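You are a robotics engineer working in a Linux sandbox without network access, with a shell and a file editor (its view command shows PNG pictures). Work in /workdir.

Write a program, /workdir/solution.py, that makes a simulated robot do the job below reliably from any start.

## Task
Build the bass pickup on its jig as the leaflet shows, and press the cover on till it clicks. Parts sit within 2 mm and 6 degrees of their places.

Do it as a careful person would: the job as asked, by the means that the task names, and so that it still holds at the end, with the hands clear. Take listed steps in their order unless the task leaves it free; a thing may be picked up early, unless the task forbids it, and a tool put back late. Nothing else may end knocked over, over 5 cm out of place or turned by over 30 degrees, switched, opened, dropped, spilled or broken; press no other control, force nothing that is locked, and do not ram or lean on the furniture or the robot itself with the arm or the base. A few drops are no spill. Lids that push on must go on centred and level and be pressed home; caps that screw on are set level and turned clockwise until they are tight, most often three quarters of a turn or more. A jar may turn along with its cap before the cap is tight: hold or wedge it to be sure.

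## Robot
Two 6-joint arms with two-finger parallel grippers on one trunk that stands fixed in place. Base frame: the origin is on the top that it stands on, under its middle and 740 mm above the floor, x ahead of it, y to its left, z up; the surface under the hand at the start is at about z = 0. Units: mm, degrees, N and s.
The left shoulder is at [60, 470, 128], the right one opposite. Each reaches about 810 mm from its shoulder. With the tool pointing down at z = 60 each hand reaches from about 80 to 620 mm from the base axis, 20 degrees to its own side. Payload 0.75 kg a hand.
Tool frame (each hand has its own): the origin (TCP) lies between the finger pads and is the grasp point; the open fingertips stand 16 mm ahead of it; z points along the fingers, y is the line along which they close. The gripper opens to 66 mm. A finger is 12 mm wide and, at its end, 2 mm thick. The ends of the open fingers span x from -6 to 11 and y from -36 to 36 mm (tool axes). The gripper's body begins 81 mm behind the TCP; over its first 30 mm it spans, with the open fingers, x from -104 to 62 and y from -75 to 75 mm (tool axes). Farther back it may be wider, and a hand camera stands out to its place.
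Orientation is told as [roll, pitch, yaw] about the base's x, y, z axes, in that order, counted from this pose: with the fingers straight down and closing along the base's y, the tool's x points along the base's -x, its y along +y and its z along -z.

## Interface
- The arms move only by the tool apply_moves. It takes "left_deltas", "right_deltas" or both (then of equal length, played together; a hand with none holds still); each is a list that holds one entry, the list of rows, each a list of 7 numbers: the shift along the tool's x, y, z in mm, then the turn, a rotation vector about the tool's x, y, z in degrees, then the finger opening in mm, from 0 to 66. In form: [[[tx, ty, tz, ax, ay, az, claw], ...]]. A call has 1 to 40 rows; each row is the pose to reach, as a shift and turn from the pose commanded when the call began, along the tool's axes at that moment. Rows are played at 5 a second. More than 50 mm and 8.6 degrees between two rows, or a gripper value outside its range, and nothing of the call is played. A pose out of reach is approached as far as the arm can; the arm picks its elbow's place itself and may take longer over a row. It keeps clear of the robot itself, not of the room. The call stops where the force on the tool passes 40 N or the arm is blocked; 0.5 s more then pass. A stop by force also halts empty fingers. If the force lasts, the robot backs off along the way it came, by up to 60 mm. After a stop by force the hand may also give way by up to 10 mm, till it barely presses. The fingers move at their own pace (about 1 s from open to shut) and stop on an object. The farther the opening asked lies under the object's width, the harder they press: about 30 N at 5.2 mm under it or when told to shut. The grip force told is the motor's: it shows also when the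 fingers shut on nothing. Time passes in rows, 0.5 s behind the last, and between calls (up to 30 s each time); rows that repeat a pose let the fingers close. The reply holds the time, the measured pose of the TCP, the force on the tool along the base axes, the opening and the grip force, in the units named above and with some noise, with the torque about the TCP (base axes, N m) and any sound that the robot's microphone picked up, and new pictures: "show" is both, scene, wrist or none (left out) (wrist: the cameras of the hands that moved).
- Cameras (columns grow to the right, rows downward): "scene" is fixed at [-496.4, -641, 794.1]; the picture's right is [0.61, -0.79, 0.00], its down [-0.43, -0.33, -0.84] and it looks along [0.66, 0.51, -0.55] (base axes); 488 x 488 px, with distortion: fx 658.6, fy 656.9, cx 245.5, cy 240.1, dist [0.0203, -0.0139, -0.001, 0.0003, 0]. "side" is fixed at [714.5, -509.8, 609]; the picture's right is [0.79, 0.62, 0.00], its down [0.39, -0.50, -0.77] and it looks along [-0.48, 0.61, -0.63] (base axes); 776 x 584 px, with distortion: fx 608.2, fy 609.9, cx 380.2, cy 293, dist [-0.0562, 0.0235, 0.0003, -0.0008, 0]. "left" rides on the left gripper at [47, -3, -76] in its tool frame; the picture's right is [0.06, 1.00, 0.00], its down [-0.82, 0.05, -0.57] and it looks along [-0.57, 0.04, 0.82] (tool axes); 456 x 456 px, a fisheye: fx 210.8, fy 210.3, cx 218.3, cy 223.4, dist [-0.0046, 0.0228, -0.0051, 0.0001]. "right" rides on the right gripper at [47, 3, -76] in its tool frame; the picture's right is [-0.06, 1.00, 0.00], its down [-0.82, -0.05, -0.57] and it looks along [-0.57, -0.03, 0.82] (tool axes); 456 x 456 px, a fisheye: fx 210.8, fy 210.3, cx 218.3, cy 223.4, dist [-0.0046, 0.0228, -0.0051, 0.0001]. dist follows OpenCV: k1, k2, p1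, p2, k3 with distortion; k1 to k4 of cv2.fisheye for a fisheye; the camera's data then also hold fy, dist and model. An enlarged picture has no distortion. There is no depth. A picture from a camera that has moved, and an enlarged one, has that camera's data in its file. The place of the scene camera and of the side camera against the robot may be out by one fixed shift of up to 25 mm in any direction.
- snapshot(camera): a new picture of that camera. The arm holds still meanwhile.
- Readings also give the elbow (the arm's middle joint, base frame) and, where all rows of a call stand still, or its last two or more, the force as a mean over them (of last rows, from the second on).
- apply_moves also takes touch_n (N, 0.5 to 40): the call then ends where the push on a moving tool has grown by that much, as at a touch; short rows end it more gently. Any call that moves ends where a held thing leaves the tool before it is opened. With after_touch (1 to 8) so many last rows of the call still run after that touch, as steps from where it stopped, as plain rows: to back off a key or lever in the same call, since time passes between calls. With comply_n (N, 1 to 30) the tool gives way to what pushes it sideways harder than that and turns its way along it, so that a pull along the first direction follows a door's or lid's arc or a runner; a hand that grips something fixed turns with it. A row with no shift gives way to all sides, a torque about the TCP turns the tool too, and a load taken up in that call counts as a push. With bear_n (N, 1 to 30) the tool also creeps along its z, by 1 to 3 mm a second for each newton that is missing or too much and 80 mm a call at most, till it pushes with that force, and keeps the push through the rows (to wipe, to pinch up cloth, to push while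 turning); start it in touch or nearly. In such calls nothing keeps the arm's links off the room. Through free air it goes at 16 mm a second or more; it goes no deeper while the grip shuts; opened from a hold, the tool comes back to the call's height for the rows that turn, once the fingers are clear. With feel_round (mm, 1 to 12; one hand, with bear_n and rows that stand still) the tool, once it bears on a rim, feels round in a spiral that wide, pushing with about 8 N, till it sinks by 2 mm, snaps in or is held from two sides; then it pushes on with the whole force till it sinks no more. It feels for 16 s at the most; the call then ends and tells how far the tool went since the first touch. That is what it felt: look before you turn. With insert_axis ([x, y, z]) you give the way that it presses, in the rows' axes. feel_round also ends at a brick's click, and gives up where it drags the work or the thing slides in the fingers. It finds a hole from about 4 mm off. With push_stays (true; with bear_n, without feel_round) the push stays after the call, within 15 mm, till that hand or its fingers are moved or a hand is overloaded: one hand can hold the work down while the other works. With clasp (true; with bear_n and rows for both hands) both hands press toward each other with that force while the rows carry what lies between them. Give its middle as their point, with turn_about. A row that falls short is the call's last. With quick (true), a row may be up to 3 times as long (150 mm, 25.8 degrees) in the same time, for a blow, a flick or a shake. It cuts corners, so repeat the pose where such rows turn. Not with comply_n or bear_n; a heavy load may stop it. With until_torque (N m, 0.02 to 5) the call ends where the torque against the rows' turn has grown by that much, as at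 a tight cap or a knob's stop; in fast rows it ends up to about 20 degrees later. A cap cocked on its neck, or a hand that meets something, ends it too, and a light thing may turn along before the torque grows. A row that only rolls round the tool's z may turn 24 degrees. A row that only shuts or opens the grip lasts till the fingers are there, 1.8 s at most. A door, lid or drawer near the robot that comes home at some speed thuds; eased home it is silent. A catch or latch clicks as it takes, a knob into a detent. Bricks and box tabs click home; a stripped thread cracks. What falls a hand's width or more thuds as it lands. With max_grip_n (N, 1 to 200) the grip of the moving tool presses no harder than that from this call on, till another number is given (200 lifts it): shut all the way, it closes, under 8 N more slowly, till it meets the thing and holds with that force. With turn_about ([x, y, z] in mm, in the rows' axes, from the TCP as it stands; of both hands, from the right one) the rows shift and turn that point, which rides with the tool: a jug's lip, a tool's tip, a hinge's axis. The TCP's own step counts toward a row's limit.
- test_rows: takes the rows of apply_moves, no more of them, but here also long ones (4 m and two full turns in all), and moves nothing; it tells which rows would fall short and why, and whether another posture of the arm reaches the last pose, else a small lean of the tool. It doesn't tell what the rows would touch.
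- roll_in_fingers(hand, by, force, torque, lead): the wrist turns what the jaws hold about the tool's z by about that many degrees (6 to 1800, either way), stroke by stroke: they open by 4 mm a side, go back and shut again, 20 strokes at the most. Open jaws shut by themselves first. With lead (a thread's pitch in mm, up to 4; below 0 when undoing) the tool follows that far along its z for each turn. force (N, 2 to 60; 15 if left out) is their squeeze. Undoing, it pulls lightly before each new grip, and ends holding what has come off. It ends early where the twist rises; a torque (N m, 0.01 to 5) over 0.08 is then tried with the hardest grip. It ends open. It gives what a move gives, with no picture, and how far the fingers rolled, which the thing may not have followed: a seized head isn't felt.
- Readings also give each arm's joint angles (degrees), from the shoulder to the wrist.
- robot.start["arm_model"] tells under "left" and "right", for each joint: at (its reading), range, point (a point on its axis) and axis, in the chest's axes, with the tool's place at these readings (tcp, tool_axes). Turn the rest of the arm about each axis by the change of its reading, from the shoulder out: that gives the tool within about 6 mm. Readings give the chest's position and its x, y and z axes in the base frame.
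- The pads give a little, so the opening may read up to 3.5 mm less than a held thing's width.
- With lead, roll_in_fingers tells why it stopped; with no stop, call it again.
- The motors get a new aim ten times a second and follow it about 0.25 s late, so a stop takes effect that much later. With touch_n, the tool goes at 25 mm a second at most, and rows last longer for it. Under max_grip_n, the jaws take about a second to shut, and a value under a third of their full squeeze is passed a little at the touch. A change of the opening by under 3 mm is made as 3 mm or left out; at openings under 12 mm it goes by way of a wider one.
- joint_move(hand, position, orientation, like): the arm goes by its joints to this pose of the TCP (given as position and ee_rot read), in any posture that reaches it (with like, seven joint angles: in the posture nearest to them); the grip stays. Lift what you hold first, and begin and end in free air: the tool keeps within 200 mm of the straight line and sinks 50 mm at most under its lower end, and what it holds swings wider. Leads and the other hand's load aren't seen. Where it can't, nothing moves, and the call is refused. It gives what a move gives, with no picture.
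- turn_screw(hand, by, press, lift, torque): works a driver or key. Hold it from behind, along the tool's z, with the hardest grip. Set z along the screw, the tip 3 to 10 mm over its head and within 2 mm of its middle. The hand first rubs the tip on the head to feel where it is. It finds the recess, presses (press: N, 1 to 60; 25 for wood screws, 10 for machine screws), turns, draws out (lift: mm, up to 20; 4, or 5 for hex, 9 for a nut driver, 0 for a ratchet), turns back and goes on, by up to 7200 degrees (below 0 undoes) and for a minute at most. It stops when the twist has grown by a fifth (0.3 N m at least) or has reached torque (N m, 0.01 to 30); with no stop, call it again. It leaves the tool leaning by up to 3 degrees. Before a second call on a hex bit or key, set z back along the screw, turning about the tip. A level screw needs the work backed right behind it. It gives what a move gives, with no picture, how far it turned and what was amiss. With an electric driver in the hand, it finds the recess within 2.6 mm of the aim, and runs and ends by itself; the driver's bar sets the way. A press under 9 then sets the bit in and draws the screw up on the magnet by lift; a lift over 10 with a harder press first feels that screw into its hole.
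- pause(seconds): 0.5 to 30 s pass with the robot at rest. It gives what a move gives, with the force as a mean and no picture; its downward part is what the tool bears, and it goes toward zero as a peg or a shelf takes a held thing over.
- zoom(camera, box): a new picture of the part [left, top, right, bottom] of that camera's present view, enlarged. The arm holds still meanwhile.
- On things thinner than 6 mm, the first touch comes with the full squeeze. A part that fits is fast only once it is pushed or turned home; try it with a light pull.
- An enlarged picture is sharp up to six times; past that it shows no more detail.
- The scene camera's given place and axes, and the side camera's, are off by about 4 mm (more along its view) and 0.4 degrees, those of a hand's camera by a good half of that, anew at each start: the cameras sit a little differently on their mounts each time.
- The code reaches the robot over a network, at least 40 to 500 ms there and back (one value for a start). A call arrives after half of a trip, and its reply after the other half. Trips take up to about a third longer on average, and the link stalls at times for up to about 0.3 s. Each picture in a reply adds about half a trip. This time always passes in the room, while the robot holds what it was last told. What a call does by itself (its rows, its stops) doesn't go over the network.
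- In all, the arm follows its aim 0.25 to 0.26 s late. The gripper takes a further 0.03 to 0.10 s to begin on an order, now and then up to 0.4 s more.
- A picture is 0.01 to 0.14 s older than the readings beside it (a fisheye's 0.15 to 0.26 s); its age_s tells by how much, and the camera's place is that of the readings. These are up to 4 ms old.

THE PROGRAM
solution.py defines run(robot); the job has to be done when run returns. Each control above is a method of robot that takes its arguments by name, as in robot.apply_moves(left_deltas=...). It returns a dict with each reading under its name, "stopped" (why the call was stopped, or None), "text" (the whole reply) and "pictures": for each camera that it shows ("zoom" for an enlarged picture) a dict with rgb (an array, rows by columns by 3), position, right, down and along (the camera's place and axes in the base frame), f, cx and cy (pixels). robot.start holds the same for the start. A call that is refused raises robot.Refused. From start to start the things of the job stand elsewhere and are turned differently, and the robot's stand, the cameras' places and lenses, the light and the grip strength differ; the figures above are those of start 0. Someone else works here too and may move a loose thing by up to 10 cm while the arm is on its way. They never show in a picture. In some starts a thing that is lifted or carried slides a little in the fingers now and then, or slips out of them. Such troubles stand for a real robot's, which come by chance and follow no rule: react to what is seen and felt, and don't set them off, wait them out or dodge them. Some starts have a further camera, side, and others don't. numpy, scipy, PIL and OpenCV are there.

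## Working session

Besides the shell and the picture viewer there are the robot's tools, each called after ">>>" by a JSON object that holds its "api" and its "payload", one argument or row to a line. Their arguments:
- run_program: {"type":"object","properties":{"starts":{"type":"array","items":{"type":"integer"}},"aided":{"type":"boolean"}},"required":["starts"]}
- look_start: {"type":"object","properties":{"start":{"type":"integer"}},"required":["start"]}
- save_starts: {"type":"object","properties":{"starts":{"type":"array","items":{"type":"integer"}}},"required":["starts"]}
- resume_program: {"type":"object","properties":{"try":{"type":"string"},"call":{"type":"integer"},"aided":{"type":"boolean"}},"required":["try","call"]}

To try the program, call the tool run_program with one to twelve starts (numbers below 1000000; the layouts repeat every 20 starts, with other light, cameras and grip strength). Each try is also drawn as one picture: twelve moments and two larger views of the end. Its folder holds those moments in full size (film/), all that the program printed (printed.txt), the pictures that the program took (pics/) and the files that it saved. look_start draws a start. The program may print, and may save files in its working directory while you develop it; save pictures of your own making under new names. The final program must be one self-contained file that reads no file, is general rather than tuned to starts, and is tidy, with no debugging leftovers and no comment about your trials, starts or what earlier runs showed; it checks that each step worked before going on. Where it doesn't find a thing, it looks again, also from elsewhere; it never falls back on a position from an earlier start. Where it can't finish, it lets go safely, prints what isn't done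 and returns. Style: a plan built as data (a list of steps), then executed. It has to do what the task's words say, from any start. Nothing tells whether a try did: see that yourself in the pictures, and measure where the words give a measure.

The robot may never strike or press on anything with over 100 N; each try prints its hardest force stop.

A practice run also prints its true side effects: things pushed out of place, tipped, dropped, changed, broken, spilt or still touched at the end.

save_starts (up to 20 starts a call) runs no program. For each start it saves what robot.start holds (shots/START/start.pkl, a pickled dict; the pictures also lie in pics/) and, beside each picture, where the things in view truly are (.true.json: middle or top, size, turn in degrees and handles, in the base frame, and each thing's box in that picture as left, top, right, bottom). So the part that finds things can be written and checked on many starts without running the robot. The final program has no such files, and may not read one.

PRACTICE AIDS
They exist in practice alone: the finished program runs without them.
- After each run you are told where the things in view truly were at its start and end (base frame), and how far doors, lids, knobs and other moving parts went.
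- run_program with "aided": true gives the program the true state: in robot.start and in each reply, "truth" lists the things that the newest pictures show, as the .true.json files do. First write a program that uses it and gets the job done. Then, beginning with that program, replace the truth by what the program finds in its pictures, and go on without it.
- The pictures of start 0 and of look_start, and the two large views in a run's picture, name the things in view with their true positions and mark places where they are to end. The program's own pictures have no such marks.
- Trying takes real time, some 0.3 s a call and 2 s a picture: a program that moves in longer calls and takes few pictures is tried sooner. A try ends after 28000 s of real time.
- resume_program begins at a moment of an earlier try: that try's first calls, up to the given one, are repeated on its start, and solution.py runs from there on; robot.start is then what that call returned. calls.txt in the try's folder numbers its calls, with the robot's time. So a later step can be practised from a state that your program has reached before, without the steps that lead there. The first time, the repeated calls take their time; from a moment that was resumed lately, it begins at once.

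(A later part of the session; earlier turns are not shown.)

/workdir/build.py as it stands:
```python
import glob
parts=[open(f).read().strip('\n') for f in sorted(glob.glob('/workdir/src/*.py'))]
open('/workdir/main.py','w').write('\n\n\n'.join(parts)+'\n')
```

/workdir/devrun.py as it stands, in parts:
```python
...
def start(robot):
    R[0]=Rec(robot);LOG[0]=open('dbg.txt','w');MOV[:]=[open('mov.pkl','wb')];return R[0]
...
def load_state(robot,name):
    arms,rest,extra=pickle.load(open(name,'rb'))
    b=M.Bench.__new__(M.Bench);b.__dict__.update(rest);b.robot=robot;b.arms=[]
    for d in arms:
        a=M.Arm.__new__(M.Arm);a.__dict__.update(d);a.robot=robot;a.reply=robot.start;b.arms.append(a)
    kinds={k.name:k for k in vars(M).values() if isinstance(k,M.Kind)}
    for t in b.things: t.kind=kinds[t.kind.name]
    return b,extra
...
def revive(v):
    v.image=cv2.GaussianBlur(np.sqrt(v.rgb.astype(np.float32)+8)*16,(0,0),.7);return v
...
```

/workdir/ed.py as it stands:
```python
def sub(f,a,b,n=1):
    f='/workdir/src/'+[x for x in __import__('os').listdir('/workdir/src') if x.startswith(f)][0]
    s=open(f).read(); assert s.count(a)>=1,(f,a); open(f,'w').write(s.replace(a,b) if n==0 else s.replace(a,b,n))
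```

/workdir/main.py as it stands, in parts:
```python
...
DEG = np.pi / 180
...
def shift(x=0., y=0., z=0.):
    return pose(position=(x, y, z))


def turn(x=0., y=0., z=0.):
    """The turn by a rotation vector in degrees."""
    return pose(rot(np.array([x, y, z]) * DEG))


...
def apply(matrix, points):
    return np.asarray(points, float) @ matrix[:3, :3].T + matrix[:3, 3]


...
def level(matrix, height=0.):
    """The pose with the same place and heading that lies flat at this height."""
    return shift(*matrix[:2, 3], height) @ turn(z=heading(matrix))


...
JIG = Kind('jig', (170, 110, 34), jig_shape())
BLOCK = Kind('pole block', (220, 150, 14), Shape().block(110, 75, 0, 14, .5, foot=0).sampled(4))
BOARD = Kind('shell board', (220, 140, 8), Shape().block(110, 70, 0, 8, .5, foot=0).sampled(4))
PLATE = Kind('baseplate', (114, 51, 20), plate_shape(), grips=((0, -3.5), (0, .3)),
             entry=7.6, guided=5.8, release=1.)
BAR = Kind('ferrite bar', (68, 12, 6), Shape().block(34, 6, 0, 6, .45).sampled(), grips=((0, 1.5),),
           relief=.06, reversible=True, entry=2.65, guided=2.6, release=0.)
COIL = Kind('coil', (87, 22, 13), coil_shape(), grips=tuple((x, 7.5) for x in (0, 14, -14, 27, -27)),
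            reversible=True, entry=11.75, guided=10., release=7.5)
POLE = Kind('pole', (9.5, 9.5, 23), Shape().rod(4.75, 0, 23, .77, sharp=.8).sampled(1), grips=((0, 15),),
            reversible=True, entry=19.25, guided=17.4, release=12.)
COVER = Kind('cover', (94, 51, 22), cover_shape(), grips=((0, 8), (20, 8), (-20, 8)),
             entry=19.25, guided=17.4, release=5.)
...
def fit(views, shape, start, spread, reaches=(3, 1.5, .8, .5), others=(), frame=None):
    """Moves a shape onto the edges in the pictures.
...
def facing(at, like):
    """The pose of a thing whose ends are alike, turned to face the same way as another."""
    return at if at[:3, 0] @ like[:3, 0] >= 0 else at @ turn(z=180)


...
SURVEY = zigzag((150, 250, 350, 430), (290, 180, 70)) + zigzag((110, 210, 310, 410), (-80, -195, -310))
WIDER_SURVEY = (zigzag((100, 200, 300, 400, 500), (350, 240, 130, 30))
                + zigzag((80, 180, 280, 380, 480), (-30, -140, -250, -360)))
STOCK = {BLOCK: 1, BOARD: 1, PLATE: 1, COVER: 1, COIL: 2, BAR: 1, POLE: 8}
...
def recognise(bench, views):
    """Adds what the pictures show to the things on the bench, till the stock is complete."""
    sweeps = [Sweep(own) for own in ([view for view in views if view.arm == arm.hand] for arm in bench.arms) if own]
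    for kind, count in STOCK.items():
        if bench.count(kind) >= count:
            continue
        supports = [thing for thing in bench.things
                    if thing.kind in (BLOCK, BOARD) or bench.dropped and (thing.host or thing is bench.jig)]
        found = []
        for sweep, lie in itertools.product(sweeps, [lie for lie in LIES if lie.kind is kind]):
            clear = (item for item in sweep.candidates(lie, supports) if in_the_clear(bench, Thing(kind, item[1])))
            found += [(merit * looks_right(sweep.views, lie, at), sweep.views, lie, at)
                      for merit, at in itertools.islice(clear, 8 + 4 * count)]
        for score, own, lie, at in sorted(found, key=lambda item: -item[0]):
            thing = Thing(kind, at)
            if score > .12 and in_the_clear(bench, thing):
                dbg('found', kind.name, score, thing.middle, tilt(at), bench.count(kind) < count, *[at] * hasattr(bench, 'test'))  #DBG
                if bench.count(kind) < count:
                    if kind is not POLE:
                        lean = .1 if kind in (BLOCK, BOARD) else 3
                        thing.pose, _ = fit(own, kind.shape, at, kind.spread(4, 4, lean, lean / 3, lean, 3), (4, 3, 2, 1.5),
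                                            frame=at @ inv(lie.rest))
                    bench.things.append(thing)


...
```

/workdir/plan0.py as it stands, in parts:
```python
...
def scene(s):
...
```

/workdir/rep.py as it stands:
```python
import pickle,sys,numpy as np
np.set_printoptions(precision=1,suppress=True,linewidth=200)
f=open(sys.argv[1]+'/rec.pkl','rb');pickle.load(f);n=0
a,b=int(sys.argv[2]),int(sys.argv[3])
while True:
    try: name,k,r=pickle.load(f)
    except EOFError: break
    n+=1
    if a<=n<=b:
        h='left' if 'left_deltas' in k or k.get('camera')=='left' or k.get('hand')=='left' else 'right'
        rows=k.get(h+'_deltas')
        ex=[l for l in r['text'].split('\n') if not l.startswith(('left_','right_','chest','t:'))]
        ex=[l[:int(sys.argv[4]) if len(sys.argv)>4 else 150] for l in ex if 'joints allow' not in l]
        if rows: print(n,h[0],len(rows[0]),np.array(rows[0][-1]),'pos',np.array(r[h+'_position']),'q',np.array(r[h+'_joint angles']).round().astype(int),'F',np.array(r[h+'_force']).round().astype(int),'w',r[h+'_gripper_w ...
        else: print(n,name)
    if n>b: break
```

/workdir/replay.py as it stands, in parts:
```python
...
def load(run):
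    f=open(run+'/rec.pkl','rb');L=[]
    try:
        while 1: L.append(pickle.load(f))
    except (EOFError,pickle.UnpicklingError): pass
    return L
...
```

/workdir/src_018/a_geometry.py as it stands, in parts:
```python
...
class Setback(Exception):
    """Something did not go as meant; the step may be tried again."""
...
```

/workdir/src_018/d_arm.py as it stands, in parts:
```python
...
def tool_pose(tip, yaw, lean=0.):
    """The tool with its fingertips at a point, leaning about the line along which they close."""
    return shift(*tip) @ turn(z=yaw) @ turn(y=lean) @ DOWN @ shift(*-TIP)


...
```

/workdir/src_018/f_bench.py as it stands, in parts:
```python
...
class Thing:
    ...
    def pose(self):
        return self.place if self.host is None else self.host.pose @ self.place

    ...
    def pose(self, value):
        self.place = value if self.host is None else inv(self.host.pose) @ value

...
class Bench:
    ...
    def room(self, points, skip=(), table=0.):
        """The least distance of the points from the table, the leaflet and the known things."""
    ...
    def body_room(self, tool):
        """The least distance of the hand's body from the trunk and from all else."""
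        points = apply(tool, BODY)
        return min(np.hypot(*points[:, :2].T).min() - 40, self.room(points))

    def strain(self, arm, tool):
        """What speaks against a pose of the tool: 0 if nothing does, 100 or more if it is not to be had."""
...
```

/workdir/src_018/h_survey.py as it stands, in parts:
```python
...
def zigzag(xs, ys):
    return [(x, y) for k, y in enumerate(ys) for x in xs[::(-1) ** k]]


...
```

View /workdir/v/a.png

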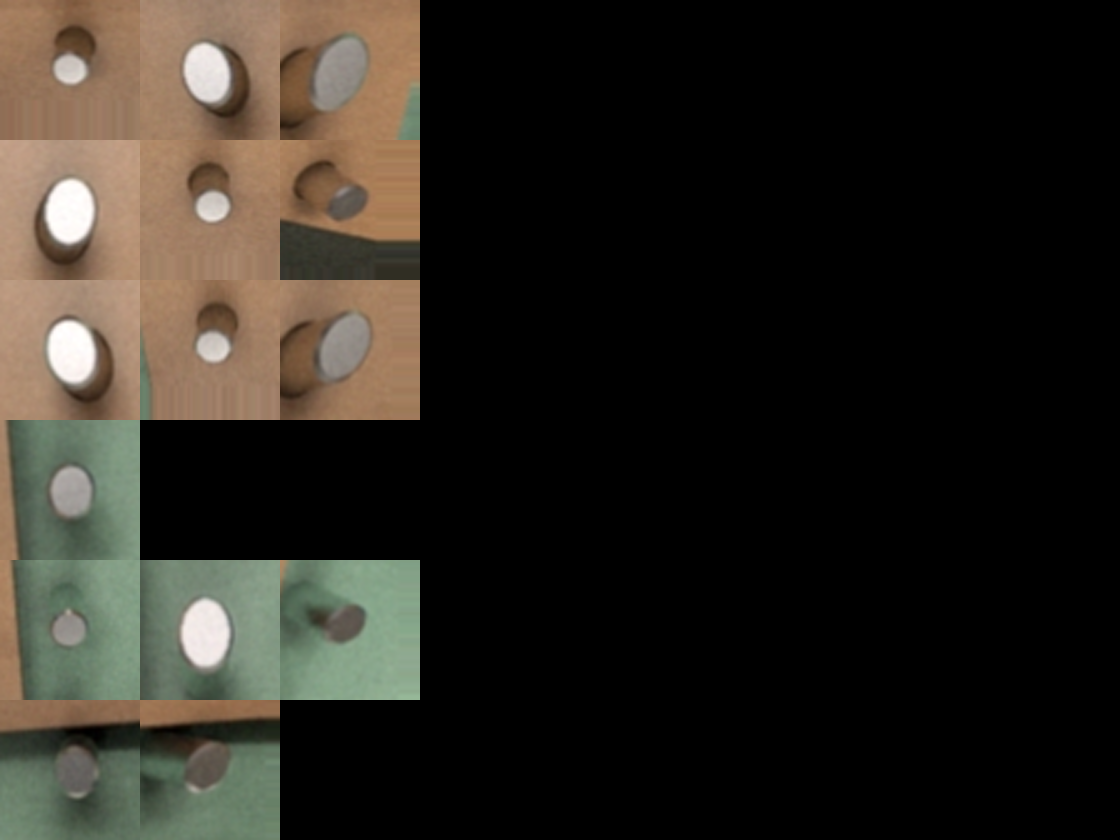

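```bash
cd /workdir && ls runs/018_start23/ | grep -v -E "^(o|k|s)[0-9]" && python - <<'E'
from ed import sub
sub('h_','''                    if kind is not POLE:
                        lean = .1 if kind in (BLOCK, BOARD) else 3
                        thing.pose, _ = fit(own, kind.shape, at, kind.spread(4, 4, lean, lean / 3, lean, 3), (4, 3, 2, 1.5),
                                            frame=at @ inv(lie.rest))
''','''                    if kind is not POLE:
                        spread = (4, 4, 0, 0, 0, 3) if kind in (BLOCK, BOARD) else kind.spread(4, 4, 3, 1, 3, 3)
                        thing.pose, _ = fit(own, kind.shape, at, spread, (4, 3, 2, 1.5), frame=at @ inv(lie.rest))
''')
E
python build.py
cat > det4.py <<'E'
import json,glob,re,time
from devrun import *
from main import *
class Rb: start={}
NAMES={'brass baseplate':PLATE,'ferrite bar':BAR,'copper coil':COIL,'steel pole':POLE,'pickup cover':COVER,'pole block':BLOCK,'shell board':BOARD,'pickup jig':JIG}
def truth(s):
    T={}
    for f in glob.glob(f'shots/{s%20}/pics/*.true.json'):
        for t in json.load(open(f))['things']:
            if t['name'] in NAMES: T[(t['name'],tuple(t['centre']))]=t
    return list(T.values())
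for d in sys.argv[1:]:
    s=int(re.search(r'start(\d+)',d).group(1));f=sorted(glob.glob(d+'/s*_survey.pkl'))[0]
    b,ex=load_state(Rb(),f);views=[revive(v) for v in ex[0]];b.things=[b.jig];b.test=1
    T=truth(s);J=[t for t in T if t['name']=='pickup jig'][0];Tj=facing(shift(*J['centre'][:2])@turn(z=J['yaw']),b.jig.pose)
    log=[];M.dbg=lambda *a:log.append(a);t0=time.time();recognise(b,views);out=d[5:]+':'
    for k in STOCK:
        L=[a for a in log if a[0]=='found' and a[1]==k.name];P=[np.array(t['centre']) for t in T if NAMES[t['name']] is k]
        if k in (BLOCK,BOARD) and not P: continue
        ok=lambda a:min(np.linalg.norm(apply(Tj@inv(level(b.jig.pose)),a[3])-p) for p in P)<(9 if k is POLE else 22)
        out+=' | '+k.name.split()[-1]+' '+' '.join(('%.2f'%a[2])[1:]+('' if ok(a) else 'X') for a in L[:STOCK[k]])+(' (%.2f)'%L[STOCK[k]][2] if len(L)>STOCK[k] else '')
    print(out,'%.0fs'%(time.time()-t0),flush=True)
E
(python det4.py runs/018_start23 runs/018_start20 runs/017_start3 > /tmp/a.txt & python det4.py runs/018_start25 runs/018_start28 runs/017_start5 > /tmp/b.txt; wait); cat /tmp/a.txt /tmp/b.txt
```

```text
calls.txt
dbg.txt
film
film.png
mov.pkl
pics
printed.txt
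rec.pkl
solution.py
018_start23: | block .58 (0.25) | baseplate .34 (0.19) | cover .54 | coil .58 .33 (0.22) | bar .59 | pole .59 .52 .52 .51 .50 .32 .28 .20 (0.13) 25s
018_start20: | board .57 (0.43) | baseplate .35 (0.19) | cover .67 | coil .62 .55 | bar .60 | pole .60 .59 .57 .57 .51 .50 .50 .24X (0.20) 30s
017_start3: | block .52 (0.25) | baseplate .34 (0.16) | cover .56 (0.14) | coil .57 .34 (0.30) | bar .59 | pole .52 .50 .46 .45 .43 .33 .31 .19 29s
018_start25: | block .66 (0.40) | board .57 (0.37) | baseplate .33 | cover .62 | coil .59 .56 (0.36) | bar .53 (0.20) | pole .56 .56 .54 .52 .51 .36 .36 .29 (0.18) 28s
018_start28: | block .72 (0.36) | board .63 (0.32) | baseplate .38 (0.16) | cover .61 (0.14) | coil .59 .24 | bar .53 | pole .49 .47 .47 .47 .46 .44 .36 .31 (0.16) 26s
017_start5: | block .69 (0.44) | board .60 (0.37) | baseplate .42 (0.17) | cover .67 | coil .59 .56 (0.24) | bar .61 | pole .58 .56 .55 .53 .53 .49 .39 .27 27s
```

```bash
cd /workdir && python - <<'E'
import pickle
f=open('runs/018_start28/rec.pkl','rb');pickle.load(f)
for n in range(1,416):
    name,k,r=pickle.load(f)
    if n in(367,): print([x for x in r if not x.startswith(('left_','right_'))],r['stopped']);print([l for l in r['text'].split('\n') if not l.startswith(('left_','right_','chest'))])
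import numpy as np,glob
np.set_printoptions(precision=2,suppress=True,linewidth=200)
for d in sorted(glob.glob('runs/018*')):
    f=open(d+'/mov.pkl','rb');B={'left':[],'right':[]};miss=[]
    while True:
        try: m=pickle.load(f)
        except EOFError: break
        if d.endswith('28') and m[0]>366: break
        B[m[2]].append(m[-1]);miss+= [np.abs(m[5]-m[6])]*m[3]
    for h in B: a=np.degrees(B[h]);print(d,h,a.min(0),a.max(0))
    print('  miss99',np.degrees(np.percentile(miss,99,axis=0)),np.degrees(np.max(miss,axis=0)))
E
```

```text
['stopped', 'text', 't', 'right hand out of reach, approached as far as the arm can', "right joints allow a turn about the tool's z of", 'chest position', 'chest axes', 'pictures'] None
['t: 715.4', "right hand out of reach, approached as far as the arm can: row 14 (row 14: the arm would meet the robot's body; short by 4.0 mm and 0.0 degrees)", "right joints allow a turn about the tool's z of: [20.0, 0.0]"]
runs/018_start20 left [-0.07  0.1  -0.53 -0.09 -0.14 -0.25] [ 0.15  0.46 -0.08  0.21  0.29  0.27]
runs/018_start20 right [-0.1   0.2  -0.87 -0.23 -0.31 -0.28] [0.07 0.62 0.02 0.22 0.3  0.25]
  miss99 [0.54 0.78 0.83 0.45 0.69 0.86] [0.87 0.94 1.62 0.54 1.25 0.92]
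runs/018_start23 left [-0.06  0.2  -0.44 -0.05 -0.17 -0.17] [ 0.1   0.53 -0.06  0.13  0.22  0.21]
runs/018_start23 right [-0.13  0.14 -0.59 -0.28 -0.27 -0.23] [0.13 0.49 0.09 0.16 0.3  0.26]
  miss99 [0.52 0.76 0.79 0.34 0.61 0.71] [0.6  0.89 1.03 0.43 0.73 0.83]
runs/018_start25 left [-0.04  0.19 -0.5  -0.24 -0.11 -0.26] [ 0.14  0.54 -0.16  0.1   0.21  0.2 ]
runs/018_start25 right [-0.12  0.17 -0.49 -0.24 -0.29 -0.26] [ 0.12  0.49 -0.05  0.1   0.23  0.28]
  miss99 [0.61 0.73 0.86 0.36 0.58 0.68] [0.64 0.79 1.12 0.44 0.89 0.73]
runs/018_start28 left [-0.06  0.1  -0.37 -0.08 -0.32 -0.16] [ 0.03  0.41 -0.07  0.13  0.07  0.14]
runs/018_start28 right [-0.07 -0.08 -0.49 -0.11 -0.24 -0.33] [0.15 0.41 0.07 0.4  0.28 0.32]
  miss99 [0.36 0.69 0.73 0.51 0.59 0.66] [0.58 1.27 1.43 0.6  0.73 0.73]
```

```bash
cd /workdir && python - <<'E'
from ed import sub
sub('d_','''DOWN = pose(''','''BIAS = np.array([0, .4, -.35, 0, 0, 0]) * DEG             # the usual aim less reading, apart from these
DOWN = pose(''')
sub('d_','''        self.bias = np.array([0, .4, -.35, 0, 0, 0]) * DEG  # aim less reading, apart from friction and weight
''','''        self.bias = BIAS                                 # learnt from where the arm comes to rest
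''')
sub('d_','''            if self.reply['stopped']:
                self.aim, self.adrift = self.angles, True
                raise Setback(f'the {self.hand} arm was stopped: {self.reply["stopped"]}')
''','''            if self.reply['stopped'] or 'out of reach' in self.reply['text']:
                self.aim, self.adrift = self.angles, True
                raise Setback(f'the {self.hand} arm did not get there: {self.reply["stopped"] or "out of reach"}')
''')
sub('d_','''            self.bias = self.bias + .35 * sure * (end - self.angles)
''','''            self.bias = np.clip(self.bias + .35 * sure * (end - self.angles), BIAS - .7 * DEG, BIAS + .7 * DEG)
''')
sub('d_','''class Chain:''','''def fold_left(angles):
    """By how many degrees the elbow can still bend before the hand meets the shoulder."""
    return 168 - (angles[2] + .4 * angles[4]) / DEG


class Chain:''')
sub('f_','''                + np.interp(angles[4] / DEG, (10, 20, 35), (100, 10, 0))
''','''                + np.interp(fold_left(angles), (0, 4, 12), (100, 10, 0))
                + np.interp(angles[4] / DEG, (10, 20, 35), (100, 10, 0))
''')
sub('f_','''least = min(least, self.body_room(tool), self.room(points, [arm.load], 30))''','''least = min(least, 3 * fold_left(angles), self.body_room(tool), self.room(points, [arm.load], 30))''')
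sub('h_','''zigzag((110, 210, 310, 410), (-80, -195, -310))''','''zigzag((140, 240, 340, 440), (-40, -130, -220, -310))''')
E
python build.py; cat > plan4.py <<'E'
from plan0 import *
M.dbg=lambda *a:0
for s in map(int,sys.argv[1:]):
    b=scene(s);b.things=[b.jig]
    for places in (SURVEY,WIDER_SURVEY):
        out=[]
        for x,y in places:
            o=[]
            for arm, yaw, height in itertools.product(b.arms, (0, -35, 35, -70, 70, 180), (200, 240)):
                tool = tool_pose((0, 0, 0), yaw)
                tool = shift(*(x, y, height) - (tool @ arm.mount)[:3, 3]) @ tool
                o.append((b.strain(arm, tool) + abs(yaw) / 10 + height / 5 + 15 * (arm.side * y < 0),arm.hand[0],yaw,height))
            c=min(o);out.append('%s'%c[1]+('%.0f'%(c[0]-40) if c[0]>41 else ''))
        print(s,' '.join(out))
E
python plan4.py 0 19 17; python plan0.py 8 10 13 | cut -c1-260
```

```text
0 l4 l l l l1 l l l l l l2 l9 r r r4 r20 r6 r r r r r r r r r r r10
0 l69 l6 l l l3 l13 l l l l l l l l2 l20 l1000 l10 l2 l l r r r1 r9 r1000 r11 r r r r r4 r r r r2 r r r r12 r100
19 l5 l l7 l18 l18 l7 l l l l l7 l20 r r r7 r27 r18 r6 r r r r r r r r r r10
19 l75 l6 l l7 l11 l57 l18 l l l l l l l18 l80 l1000 l21 l2 l l r r r2 r18 r1000 r24 r7 r r r r4 r r r r2 r r r r12 r100
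17 l5 l l l l l l l l l l2 l9 r r r4 r21 r6 r r r r r r r r r r r9
17 l74 l6 l l l l4 l l l l1 l l l l1 l11 l1000 l10 l2 l l r r r2 r9 r1000 r9 r r r r r4 r r r r2 r r r r12 r100
8 jig [295. -14.] 110: base:L2/-10 ferr:L2/-10 coil:R0 coil:R2/10 pole:R3/-10 pole:R94/90->[110 -96]:R48/40->[150 -90]:R0 pole:R0 pole:R2/-10 pole:R0 pole:R0 pole:R1 pole:R52/-50->[180 -90]:R2/-10 cove:L2/-10 15s
10 jig [288.  85.] 177: base:L0 ferr:L0 coil:R9/-30 coil:R27->[240 -30]:L0 pole:L3/-10 pole:R4/-20 pole:L3/-20 pole:R3/-20 pole:R4/-30 pole:R4/-30 pole:R49/-50->[210 -60]:L2/-10 pole:R4/-30 cove:L0 12s
13 jig [228. -20.] -135: base:L0 ferr:L0 coil:R0 coil:R0 pole:R0 pole:R0 pole:R0 pole:R0 pole:R0 pole:R0 pole:R57/40->[ 240 -180]:R0 pole:R0 cove:L0 6s
```

>>> {"api": "run_program", "payload": {
  "starts": [48,26,29,32,22,30,31,33]
}}

```text
start 48: the program ran to its end; ended at 1028 s after 542 calls; force stops 0; side effects: pu pole6 is still touched; picture: runs/020_start48/film.png
truly, at the start (base frame, mm): pickup jig middle [295.0, -14.0, 17.0], turned 110.0 degrees; brass baseplate middle [215.0, 190.0, 26.0], turned -90.0 degrees; ferrite bar middle [275.0, 190.0, 19.0], turned -90.0 degrees; copper coil middle [329.0, -193.0, 21.0], turned -118.0 degrees; copper coil middle [364.0, -298.0, 18.0], turned -134.0 degrees; steel pole middle [150.0, -133.0, 12.0], turned 12.0 degrees; steel pole middle [248.0, -132.0, 12.0], turned -81.0 degrees; steel pole middle [389.0, -152.0, 12.0], turned -9.0 degrees; steel pole middle [185.0, -117.0, 5.0], turned 18.0 degrees; steel pole middle [242.0, -161.0, 18.0], turned -90.0 degrees; steel pole middle [242.0, -197.0, 18.0], turned -90.0 degrees; steel pole middle [235.0, -312.0, 5.0], turned 179.0 degrees; steel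 pole middle [284.0, -302.0, 12.0], turned 96.0 degrees; pickup cover middle [351.0, 149.0, 19.0], turned 84.0 degrees; pole block middle [270.0, -215.0, 7.0], turned -90.0 degrees; shell board middle [270.0, 190.0, 8.0], turned -90.0 degrees
truly, at the end (base frame, mm): pickup jig middle [295.0, -14.0, 17.0], turned 110.0 degrees; brass baseplate middle [295.0, -14.0, 36.0], turned -70.0 degrees; ferrite bar middle [294.0, -13.0, 31.0], turned 110.0 degrees; copper coil middle [284.0, -19.0, 41.0], turned -70.0 degrees; copper coil middle [305.0, -11.0, 41.0], turned 110.0 degrees; steel pole middle [309.0, -20.0, 40.0], turned 157.0 degrees; steel pole middle [294.0, -46.0, 40.0], turned -49.0 degrees; steel pole middle [274.0, 8.0, 40.0], turned 92.0 degrees; steel pole middle [288.0, -28.0, 40.0], turned -24.0 degrees; steel pole middle [281.0, -10.0, 40.0], turned 21.0 degrees; steel pole middle [315.0, -37.0, 40.0], turned 21.0 degrees; steel pole middle [129.0, -153.0, 99.0], turned -90.0 degrees; steel pole middle [302.0, -2.0, 40.0], turned -143.0 degrees; pickup cover middle [351.0, 149.0, 19.0], turned 84.0 degrees; pole block middle [270.0, -216.0, 7.0], turned -90.0 degrees; shell board middle [270.0, 190.0, 8.0], turned -90.0 degrees
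coil 1 on its pins: the coil does not lie on its seat
coil 1 on its pins: the coil does not lie on its seat
pole 4 in coil 2: the fingers did not get the pole
pole 4 in coil 2: the right arm has no free way
pole 4 in coil 2: the right arm has no free way
pole 4 in coil 2: the right arm has no free way
pole 4 in coil 2: the right arm has no free way
pole 4 in coil 2: the right arm has no free way
taking the hands clear: the right arm has no free way
taking the hands clear: the right arm has no free way
taking the hands clear: the right arm has no free way
taking the hands clear: the right arm has no free way
taking the hands clear: the right arm has no free way
taking the hands clear: the right arm has no free way
Not done: pole 4 in coil 2; cover over the coils; pressing the cover home

start 26: the program ran to its end; ended at 638 s after 309 calls; force stops 0; side effects: pu pole1 is still touched; picture: runs/020_start26/film.png
truly, at the start (base frame, mm): pickup jig middle [267.0, 57.0, 17.0], turned -64.0 degrees; brass baseplate middle [265.0, 240.0, 26.0], turned -90.0 degrees; ferrite bar middle [325.0, 240.0, 19.0], turned -90.0 degrees; copper coil middle [322.0, -93.0, 21.0], turned 8.0 degrees; copper coil middle [451.0, -97.0, 11.0], turned 95.0 degrees; steel pole middle [202.0, -107.0, 12.0], turned -68.0 degrees; steel pole middle [189.0, -143.0, 5.0], turned 74.0 degrees; steel pole middle [250.0, -183.0, 18.0], turned -90.0 degrees; steel pole middle [414.0, -257.0, 12.0], turned -169.0 degrees; steel pole middle [292.0, -183.0, 18.0], turned 155.0 degrees; steel pole middle [292.0, -147.0, 18.0], turned -90.0 degrees; steel pole middle [287.0, -250.0, 12.0], turned -48.0 degrees; steel pole middle [292.0, -219.0, 18.0], turned -90.0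 degrees; pickup cover middle [393.0, 240.0, 19.0], turned -90.0 degrees; pickup leaflet middle [577.0, 80.0, 133.0], turned -91.0 degrees; shell board middle [320.0, 240.0, 8.0], turned -90.0 degrees
truly, at the end (base frame, mm): pickup jig middle [267.0, 57.0, 17.0], turned -64.0 degrees; brass baseplate middle [267.0, 57.0, 36.0], turned 116.0 degrees; ferrite bar middle [267.0, 56.0, 31.0], turned -64.0 degrees; copper coil middle [257.0, 52.0, 41.0], turned 116.0 degrees; copper coil middle [277.0, 62.0, 41.0], turned 116.0 degrees; steel pole middle [289.0, 37.0, 40.0], turned -22.0 degrees; steel pole middle [178.0, -121.0, 100.0], turned -91.0 degrees; steel pole middle [250.0, -185.0, 18.0], turned -90.0 degrees; steel pole middle [414.0, -257.0, 12.0], turned -169.0 degrees; steel pole middle [291.0, -185.0, 18.0], turned 155.0 degrees; steel pole middle [281.0, 53.0, 40.0], turned -31.0 degrees; steel pole middle [287.0, -250.0, 12.0], turned -48.0 degrees; steel pole middle [292.0, -221.0, 18.0], turned -90.0 degrees; pickup cover middle [393.0, 240.0, 19.0], turned -90.0 degrees; pole block middle [320.0, -167.0, 7.0], turned -90.0 degrees; shell board middle [320.0, 240.0, 8.0], turned -90.0 degrees
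pole 3 in coil 1: the right arm has no free way
pole 3 in coil 1: the right arm has no free way
pole 3 in coil 1: the right arm has no free way
pole 3 in coil 1: the right arm has no free way
pole 3 in coil 1: the right arm has no free way
pole 3 in coil 1: the right arm has no free way
taking the hands clear: the right arm has no free way
taking the hands clear: the right arm has no free way
taking the hands clear: the right arm has no free way
taking the hands clear: the right arm has no free way
taking the hands clear: the right arm has no free way
taking the hands clear: the right arm has no free way
Not done: pole 3 in coil 1; pole 4 in coil 1; pole 1 in coil 2; pole 2 in coil 2; pole 3 in coil 2; pole 4 in coil 2; cover over the coils; pressing the cover home

start 29: the program ran to its end; ended at 844 s after 414 calls; force stops 0; side effects: pu pole6 is still touched; picture: runs/020_start29/film.png
truly, at the start (base frame, mm): pickup jig middle [287.0, 39.0, 17.0], turned -168.0 degrees; brass baseplate middle [206.0, 229.0, 26.0], turned -91.0 degrees; ferrite bar middle [266.0, 228.0, 19.0], turned -91.0 degrees; copper coil middle [326.0, -119.0, 21.0], turned 163.0 degrees; copper coil middle [377.0, -209.0, 21.0], turned 76.0 degrees; steel pole middle [178.0, -72.0, 12.0], turned -104.0 degrees; steel pole middle [392.0, -76.0, 12.0], turned 178.0 degrees; steel pole middle [144.0, -226.0, 12.0], turned -6.0 degrees; steel pole middle [162.0, -252.0, 12.0], turned -3.0 degrees; steel pole middle [242.0, -111.0, 18.0], turned -90.0 degrees; steel pole middle [219.0, -247.0, 12.0], turned 151.0 degrees; steel pole middle [252.0, -262.0, 5.0], turned -4.0 degrees; steel pole middle [242.0, -219.0, 18.0], turned -90.0 degrees; pickup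 cover middle [351.0, 304.0, 17.0], turned -101.0 degrees; pickup leaflet middle [533.0, 28.0, 133.0], turned -90.0 degrees; pole block middle [270.0, -165.0, 7.0], turned -90.0 degrees
truly, at the end (base frame, mm): pickup jig middle [287.0, 39.0, 17.0], turned -168.0 degrees; brass baseplate middle [287.0, 39.0, 36.0], turned -168.0 degrees; ferrite bar middle [288.0, 39.0, 31.0], turned -168.0 degrees; copper coil middle [285.0, 50.0, 41.0], turned 12.0 degrees; copper coil middle [290.0, 28.0, 41.0], turned 12.0 degrees; steel pole middle [257.0, 44.0, 40.0], turned -3.0 degrees; steel pole middle [294.0, 53.0, 40.0], turned -143.0 degrees; steel pole middle [144.0, -226.0, 12.0], turned -6.0 degrees; steel pole middle [162.0, -252.0, 12.0], turned -3.0 degrees; steel pole middle [275.0, 49.0, 40.0], turned -17.0 degrees; steel pole middle [262.0, 23.0, 40.0], turned 106.0 degrees; steel pole middle [120.0, -150.0, 98.0], turned -90.0 degrees; steel pole middle [312.0, 56.0, 40.0], turned -18.0 degrees; pickup cover middle [351.0, 304.0, 17.0], turned -101.0 degrees; pole block middle [270.0, -166.0, 7.0], turned -90.0 degrees; shell board middle [261.0, 228.0, 8.0], turned -91.0 degrees
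ferrite bar between the lugs: the ferrite bar does not go onto its seat
pole 2 in coil 2: the right arm has no free way
pole 2 in coil 2: the right arm has no free way
pole 2 in coil 2: the right arm has no free way
pole 2 in coil 2: the right arm has no free way
pole 2 in coil 2: the right arm has no free way
pole 2 in coil 2: the right arm has no free way
taking the hands clear: the right arm has no free way
taking the hands clear: the right arm has no free way
taking the hands clear: the right arm has no free way
taking the hands clear: the right arm has no free way
taking the hands clear: the right arm has no free way
taking the hands clear: the right arm has no free way
Not done: pole 2 in coil 2; pole 3 in coil 2; pole 4 in coil 2; cover over the coils; pressing the cover home

start 32: the program ran to its end; ended at 1136 s after 574 calls; force stops 0; side effects: none; picture: runs/020_start32/film.png
truly, at the start (base frame, mm): pickup jig middle [374.0, 16.0, 17.0], turned -90.0 degrees; brass baseplate middle [265.0, 190.0, 26.0], turned -90.0 degrees; ferrite bar middle [325.0, 190.0, 19.0], turned -90.0 degrees; copper coil middle [336.0, -170.0, 21.0], turned 93.0 degrees; copper coil middle [396.0, -307.0, 16.0], turned -131.0 degrees; steel pole middle [195.0, -282.0, 12.0], turned 40.0 degrees; steel pole middle [250.0, -197.0, 18.0], turned -90.0 degrees; steel pole middle [250.0, -233.0, 18.0], turned -90.0 degrees; steel pole middle [234.0, -307.0, 12.0], turned 67.0 degrees; steel pole middle [292.0, -161.0, 18.0], turned -90.0 degrees; steel pole middle [292.0, -197.0, 18.0], turned -90.0 degrees; steel pole middle [292.0, -233.0, 18.0], turned -90.0 degrees; steel pole middle [292.0, -269.0, 18.0], turned -90.0 degrees; pickup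 cover middle [415.0, 278.0, 17.0], turned -123.0 degrees; shell board middle [320.0, 190.0, 8.0], turned -90.0 degrees; pole block middle [320.0, -215.0, 7.0], turned -90.0 degrees
truly, at the end (base frame, mm): pickup jig middle [374.0, 16.0, 17.0], turned -90.0 degrees; brass baseplate middle [374.0, 16.0, 36.0], turned -90.0 degrees; ferrite bar middle [375.0, 15.0, 31.0], turned 90.0 degrees; copper coil middle [363.0, 15.0, 41.0], turned 90.0 degrees; copper coil middle [386.0, 15.0, 41.0], turned 90.0 degrees; steel pole middle [386.0, 25.0, 40.0], turned -103.0 degrees; steel pole middle [363.0, 25.0, 40.0], turned -28.0 degrees; steel pole middle [386.0, -13.0, 40.0], turned -59.0 degrees; steel pole middle [386.0, 44.0, 40.0], turned -131.0 degrees; steel pole middle [363.0, -13.0, 40.0], turned -28.0 degrees; steel pole middle [363.0, 6.0, 40.0], turned -57.0 degrees; steel pole middle [363.0, 44.0, 40.0], turned 152.0 degrees; steel pole middle [386.0, 6.0, 40.0], turned -30.0 degrees; pickup cover middle [374.0, 16.0, 39.0], turned 90.0 degrees; pole block middle [320.0, -216.0, 7.0], turned -90.0 degrees; shell board middle [320.0, 190.0, 8.0], turned -90.0 degrees
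finding the jig: the jig was seen from too few sides
finding the jig: the jig was seen from too few sides
baseplate on the jig: the baseplate does not go onto its seat
The pickup is built and its cover has clicked home.

start 22: the program ran to its end; ended at 682 s after 296 calls; force stops 0; side effects: none; picture: runs/020_start22/film.png
truly, at the start (base frame, mm): pickup jig middle [220.0, 40.0, 17.0], turned -90.0 degrees; brass baseplate middle [179.0, 228.0, 26.0], turned -90.0 degrees; ferrite bar middle [239.0, 227.0, 19.0], turned -90.0 degrees; copper coil middle [270.0, -94.0, 21.0], turned -2.0 degrees; copper coil middle [88.0, -78.0, 11.0], turned 95.0 degrees; steel pole middle [150.0, -111.0, 18.0], turned -90.0 degrees; steel pole middle [200.0, -74.0, 12.0], turned -74.0 degrees; steel pole middle [344.0, -141.0, 12.0], turned 124.0 degrees; steel pole middle [150.0, -219.0, 18.0], turned -90.0 degrees; steel pole middle [261.0, -250.0, 12.0], turned 175.0 degrees; steel pole middle [192.0, -147.0, 18.0], turned -90.0 degrees; steel pole middle [192.0, -183.0, 18.0], turned -90.0 degrees; steel pole middle [202.0, -251.0, 12.0], turned -84.0 degrees; pickup cover middle [291.0, 229.0, 19.0], turned -90.0 degrees; pickup leaflet middle [470.0, 39.0, 133.0], turned -88.0 degrees; pole block middle [220.0, -165.0, 7.0], turned -90.0 degrees
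truly, at the end (base frame, mm): pickup jig middle [220.0, 40.0, 17.0], turned -90.0 degrees; brass baseplate middle [220.0, 40.0, 36.0], turned 90.0 degrees; ferrite bar middle [220.0, 42.0, 31.0], turned 90.0 degrees; copper coil middle [209.0, 41.0, 41.0], turned 90.0 degrees; copper coil middle [88.0, -78.0, 11.0], turned 95.0 degrees; steel pole middle [150.0, -111.0, 18.0], turned -90.0 degrees; steel pole middle [200.0, -74.0, 12.0], turned -74.0 degrees; steel pole middle [344.0, -141.0, 12.0], turned 124.0 degrees; steel pole middle [150.0, -219.0, 18.0], turned -90.0 degrees; steel pole middle [261.0, -250.0, 12.0], turned 175.0 degrees; steel pole middle [192.0, -147.0, 18.0], turned -90.0 degrees; steel pole middle [192.0, -183.0, 18.0], turned -90.0 degrees; steel pole middle [202.0, -251.0, 12.0], turned -84.0 degrees; pickup cover middle [291.0, 229.0, 19.0], turned -90.0 degrees; shell board middle [234.0, 227.0, 8.0], turned -90.0 degrees; pole block middle [220.0, -165.0, 7.0], turned -90.0 degrees
coil 1 on its pins: the coil does not lie on its seat
coil 2 on its pins: the fingers did not get the coil
coil 2 on its pins: the fingers did not get the coil
coil 2 on its pins: the fingers did not get the coil
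coil 2 on its pins: the fingers did not get the coil
coil 2 on its pins: the fingers did not get the coil
coil 2 on its pins: the fingers did not get the coil
Not done: coil 2 on its pins; pole 1 in coil 1; pole 2 in coil 1; pole 3 in coil 1; pole 4 in coil 1; pole 1 in coil 2; pole 2 in coil 2; pole 3 in coil 2; pole 4 in coil 2; cover over the coils; pressing the cover home

start 30: the program ran to its end; ended at 1094 s after 505 calls; force stops 0; side effects: none; picture: runs/020_start30/film.png
truly, at the start (base frame, mm): pickup jig middle [288.0, 85.0, 17.0], turned 177.0 degrees; brass baseplate middle [215.0, 240.0, 26.0], turned -90.0 degrees; ferrite bar middle [275.0, 240.0, 19.0], turned -90.0 degrees; copper coil middle [318.0, -155.0, 21.0], turned -89.0 degrees; copper coil middle [353.0, -165.0, 21.0], turned -90.0 degrees; steel pole middle [146.0, -251.0, 12.0], turned -131.0 degrees; steel pole middle [143.0, -100.0, 12.0], turned -88.0 degrees; steel pole middle [232.0, -77.0, 12.0], turned 143.0 degrees; steel pole middle [180.0, -260.0, 5.0], turned 19.0 degrees; steel pole middle [242.0, -111.0, 18.0], turned -90.0 degrees; steel pole middle [293.0, -252.0, 12.0], turned -61.0 degrees; steel pole middle [242.0, -183.0, 18.0], turned -90.0 degrees; steel pole middle [242.0, -219.0, 18.0], turned -90.0 degrees; pickup cover middle [353.0, 253.0, 19.0], turned 121.0 degrees; pickup leaflet middle [522.0, -48.0, 133.0], turned -86.0 degrees; pole block middle [270.0, -165.0, 7.0], turned -90.0 degrees
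truly, at the end (base frame, mm): pickup jig middle [288.0, 85.0, 17.0], turned 177.0 degrees; brass baseplate middle [288.0, 85.0, 36.0], turned -3.0 degrees; ferrite bar middle [289.0, 85.0, 31.0], turned -3.0 degrees; copper coil middle [288.0, 73.0, 41.0], turned -3.0 degrees; copper coil middle [289.0, 96.0, 41.0], turned -3.0 degrees; steel pole middle [260.0, 97.0, 40.0], turned -24.0 degrees; steel pole middle [279.0, 74.0, 40.0], turned -177.0 degrees; steel pole middle [316.0, 72.0, 40.0], turned 69.0 degrees; steel pole middle [279.0, 97.0, 40.0], turned -107.0 degrees; steel pole middle [297.0, 73.0, 40.0], turned -30.0 degrees; steel pole middle [298.0, 96.0, 40.0], turned -153.0 degrees; steel pole middle [260.0, 75.0, 40.0], turned -31.0 degrees; steel pole middle [317.0, 95.0, 40.0], turned 148.0 degrees; pickup cover middle [288.0, 85.0, 39.0], turned -2.0 degrees; shell board middle [270.0, 240.0, 8.0], turned -90.0 degrees; pole block middle [271.0, -166.0, 7.0], turned -90.0 degrees
The pickup is built and its cover has clicked home.

start 31: the program ran to its end; ended at 891 s after 429 calls; force stops 0; side effects: none; picture: runs/020_start31/film.png
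truly, at the start (base frame, mm): pickup jig middle [267.0, -2.0, 17.0], turned -170.0 degrees; brass baseplate middle [257.0, 176.0, 26.0], turned -98.0 degrees; ferrite bar middle [317.0, 168.0, 19.0], turned -98.0 degrees; copper coil middle [348.0, -165.0, 21.0], turned -90.0 degrees; copper coil middle [403.0, -165.0, 21.0], turned -90.0 degrees; steel pole middle [192.0, -152.0, 12.0], turned 22.0 degrees; steel pole middle [195.0, -221.0, 12.0], turned 90.0 degrees; steel pole middle [342.0, -253.0, 12.0], turned 127.0 degrees; steel pole middle [250.0, -219.0, 18.0], turned -90.0 degrees; steel pole middle [292.0, -111.0, 18.0], turned -90.0 degrees; steel pole middle [293.0, -252.0, 12.0], turned -76.0 degrees; steel pole middle [292.0, -183.0, 18.0], turned -90.0 degrees; steel pole middle [292.0, -219.0, 18.0], turned -90.0 degrees; pickup cover middle [421.0, 182.0, 17.0], turned 87.0 degrees; pole block middle [320.0, -165.0, 7.0], turned -90.0 degrees; shell board middle [312.0, 169.0, 8.0], turned -98.0 degrees
truly, at the end (base frame, mm): pickup jig middle [267.0, -2.0, 17.0], turned -170.0 degrees; brass baseplate middle [267.0, -2.0, 36.0], turned -170.0 degrees; ferrite bar middle [267.0, -3.0, 31.0], turned -170.0 degrees; copper coil middle [265.0, 9.0, 41.0], turned 10.0 degrees; copper coil middle [269.0, -14.0, 41.0], turned -170.0 degrees; steel pole middle [259.0, -15.0, 40.0], turned 25.0 degrees; steel pole middle [255.0, 7.0, 40.0], turned -53.0 degrees; steel pole middle [293.0, 14.0, 40.0], turned 113.0 degrees; steel pole middle [237.0, 4.0, 40.0], turned -83.0 degrees; steel pole middle [241.0, -19.0, 40.0], turned -83.0 degrees; steel pole middle [274.0, 10.0, 40.0], turned 55.0 degrees; steel pole middle [278.0, -12.0, 40.0],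 turned -84.0 degrees; steel pole middle [297.0, -9.0, 40.0], turned -174.0 degrees; pickup cover middle [267.0, -2.0, 39.0], turned -170.0 degrees; pole block middle [319.0, -165.0, 7.0], turned -90.0 degrees; shell board middle [312.0, 169.0, 8.0], turned -98.0 degrees
The pickup is built and its cover has clicked home.

start 33: the program ran to its end; ended at 414 s after 207 calls; force stops 0; side effects: none; picture: runs/020_start33/film.png
truly, at the start (base frame, mm): pickup jig middle [228.0, -20.0, 17.0], turned -135.0 degrees; brass baseplate middle [225.0, 178.0, 26.0], turned -82.0 degrees; ferrite bar middle [284.0, 186.0, 19.0], turned -82.0 degrees; copper coil middle [298.0, -215.0, 21.0], turned -90.0 degrees; copper coil middle [353.0, -215.0, 21.0], turned -90.0 degrees; steel pole middle [153.0, -180.0, 12.0], turned 15.0 degrees; steel pole middle [359.0, -295.0, 12.0], turned 58.0 degrees; steel pole middle [395.0, -164.0, 12.0], turned 74.0 degrees; steel pole middle [395.0, -255.0, 12.0], turned -136.0 degrees; steel pole middle [242.0, -161.0, 18.0], turned -90.0 degrees; steel pole middle [242.0, -197.0, 18.0], turned -90.0 degrees; steel pole middle [280.0, -315.0, 5.0], turned -6.0 degrees; steel pole middle [242.0, -269.0, 18.0], turned -90.0 degrees; pickup cover middle [351.0, 195.0, 19.0], turned -82.0 degrees; pickup leaflet middle [526.0, -37.0, 133.0], turned -90.0 degrees; shell board middle [279.0, 185.0, 8.0], turned -82.0 degrees
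truly, at the end (base frame, mm): pickup jig middle [228.0, -20.0, 17.0], turned -135.0 degrees; brass baseplate middle [225.0, 178.0, 26.0], turned -82.0 degrees; ferrite bar middle [284.0, 186.0, 19.0], turned -82.0 degrees; copper coil middle [298.0, -215.0, 21.0], turned -90.0 degrees; copper coil middle [353.0, -215.0, 21.0], turned -90.0 degrees; steel pole middle [153.0, -180.0, 12.0], turned 15.0 degrees; steel pole middle [359.0, -295.0, 12.0], turned 58.0 degrees; steel pole middle [395.0, -164.0, 12.0], turned 74.0 degrees; steel pole middle [395.0, -255.0, 12.0], turned -136.0 degrees; steel pole middle [242.0, -161.0, 18.0], turned -90.0 degrees; steel pole middle [242.0, -197.0, 18.0], turned -90.0 degrees; steel pole middle [280.0, -315.0, 5.0], turned -6.0 degrees; steel pole middle [242.0, -269.0, 18.0], turned -90.0 degrees; pickup cover middle [351.0, 195.0, 19.0], turned -82.0 degrees; pole block middle [270.0, -215.0, 7.0], turned -90.0 degrees; shell board middle [279.0, 185.0, 8.0], turned -82.0 degrees
finding the jig: the right arm has no free way
finding the jig: the right arm has no free way
finding the jig: the right arm has no free way
finding the jig: the right arm has no free way
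finding the jig: the right arm has no free way
finding the jig: the right arm has no free way
Not done: finding the jig; baseplate on the jig; ferrite bar between the lugs; coil 1 on its pins; coil 2 on its pins; pole 1 in coil 1; pole 2 in coil 1; pole 3 in coil 1; pole 4 in coil 1; pole 1 in coil 2; pole 2 in coil 2; pole 3 in coil 2; pole 4 in coil 2; cover over the coils; pressing the cover home
```

```bash
cd /workdir && cat > lg.sh <<'E'
#!/bin/bash
# lg.sh run from to
grep -v -E "  work|  host|found|  held" runs/$1/dbg.txt | awk -F'[[ ]' -v a=$2 -v b=$3 '$2>=a && $2<=b' | cut -c1-${4:-170}
E
chmod +x lg.sh; ./lg.sh 020_start26 290 303 | head -12;  python rep.py runs/020_start26 298 303 | cut -c1-160; ./lg.sh 020_start33 0 90 | head -20; python rep.py runs/020_start33 30 60 | grep -v -E "zoom|snap" | cut -c1-160
```

```text
[291 583s] measure pole 0.68 [ 0.51  1.11  1.27 -0.07  0.15 -0.01]
[295 592s] at grasp [-0.07 -0.65 -0.24  0.3  -0.    0.3 ]
[296 594s] closed 8.1 [ 0.24 -0.32  0.19  0.13  0.2   0.15]
[297 596s] cross right -36.41 180 130
[297 596s] SETBACK pole 3 in coil 1 the right arm has no free way
[299 602s] cross right -37.8 180 130
[299 602s] SETBACK pole 3 in coil 1 the right arm has no free way
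[300 605s] cross right -37.84 180 130
[300 605s] SETBACK pole 3 in coil 1 the right arm has no free way
[301 609s] cross right -38.0 180 130
[301 609s] SETBACK pole 3 in coil 1 the right arm has no free way
[302 612s] cross right -38.0 180 130
298 r 7 [-0.  0.  0.  0. -0.  0.  0.] pos [ 166.6 -119.9   49.2] q [ 95  15   0 119 -50  62 -55] F [-1 -2 -5] w 8.1 []
299 r 11 [ 42.7   2.4 -45.6  -0.3  -0.1   0.3   0. ] pos [ 167.2 -121.4  112.2] q [ 95   7   0 115 -46  70 -64] F [ 0  0 -6] w 8.1 []
300 r 7 [-0.  0.  0. -0. -0.  0.  0.] pos [ 166.9 -120.8  112.9] q [ 95   7   0 115 -46  70 -64] F [ 0  0 -5] w 8.1 []
301 r 7 [-0.  0.  0. -0. -0.  0.  0.] pos [ 166.9 -120.7  113.6] q [ 95   7   0 115 -46  70 -64] F [ 0  0 -5] w 8.1 []
302 r 7 [-0.  0.  0. -0. -0.  0.  0.] pos [ 166.8 -120.2  114.2] q [ 95   7   0 115 -46  70 -64] F [-1  1 -4] w 8.1 []
303 r 7 [-0.  0.  0. -0. -0.  0.  0.] pos [ 166.8 -119.9  114.7] q [ 95   7   0 115 -46  70 -64] F [ 0  1 -3] w 8.1 []
[5 13s] mount left 0.97 [ 0.26  1.8  -1.77]
[8 22s] mount right 0.97 [ 0.43  0.01 -0.84]
[8 22s] DONE getting the hands ready
[10 26s] leaflet 0.8 [426. -44.] 0.0
[28 63s] leaflet 0.69 [426. -40.] 0.0
[40 81s] cross right -0.79 180 130
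[40 81s] SETBACK finding the jig the right arm has no free way
[43 91s] leaflet 0.67 [422. -44.] 0.0
[61 128s] leaflet 0.68 [422. -44.] 0.0
[73 146s] cross right -0.75 180 130
[73 146s] SETBACK finding the jig the right arm has no free way
[76 156s] leaflet 0.67 [422. -32.] -1.5
32 r 16 [-23.5  -9.2  26.7  19.5  13.2  62.7  66. ] pos [231.2 -19.5 113.1] q [73 24  0 79 -9 73 70] F [-2 -7 -2] w 65.9 []
35 r 26 [  11.4    7.1   -1.9  -22.3   -0.  -128.3   66. ] pos [217.4 -12.7 110.6] q [ 67  24   0  79   9  73 -70] F [ 0  1 -1] w 65.9 []
38 r 16 [  1.6  14.6 -68.2  11.1  -0.   64.   66. ] pos [219.4 -33.  176.3] q [70 14  0 81  0 74  0] F [ 1  1 -2] w 65.9 []
41 r 23 [ 346.5 -187.7  -71.7    5.7   10.1   50.1   66. ] pos [ 274.  -428.3  187.4] q [ 11 -26   0 123   0  83  -9] F [3 2 0] w 65.9 []
42 l 19 [-111.6 -304.1  -24.7    6.2  -14.9   39.3   66. ] pos [278.5 107.5 206.3] q [59  2  0 92  0 70 -1] F [-3  5 -4] w 65.9 []
44 l 11 [ -38.2 -109.1   91.2    4.7  -10.1   11.8   66. ] pos [213.6  -1.7 132.6] q [72 13  0 95  0 46  0] F [0 2 1] w 65.9 []
47 l 16 [-22.5  -1.1  27.2  19.2  13.2  61.6  66. ] pos [220.6 -33.1 115.8] q [ 69  33   0  63   9  80 -69] F [-6 12 -2] w 65.9 []
50 l 26 [  11.6   -0.2   -1.5  -22.2    0.1 -127.8   66. ] pos [231.7 -24.6 110.5] q [74 33  0 65 -9 78 69] F [ 0  2 -2] w 65.9 []
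53 l 16 [  1.3  15.  -68.4  11.1  -0.   64.   66. ] pos [218.8  -9.  177.1] q [72 23  0 69  0 79  0] F [ 1 -6  1] w 65.9 []
56 l 26 [  23.7   28.5   66.2    5.5   12.9 -130.3   66. ] pos [239.8   9.5 109.1] q [ 64  24   0  81  14  68 117] F [ 2 -4  1] w 65.9 []
59 l 24 [-338.1  192.9 -173.   -11.5  -13.3   77.4   66. ] pos [275.4 426.6 188.2] q [ 12 -26   0 123   0  83  -9] F [ 3 -3  2] w 65.9 []
60 r 24 [-155.1  413.3  -29.1   -7.2  -15.1  -45.2   66. ] pos [277.8  10.  206.3] q [66 24  0 62  0 79  0] F [-4 -9 -4] w 65.9 []
```

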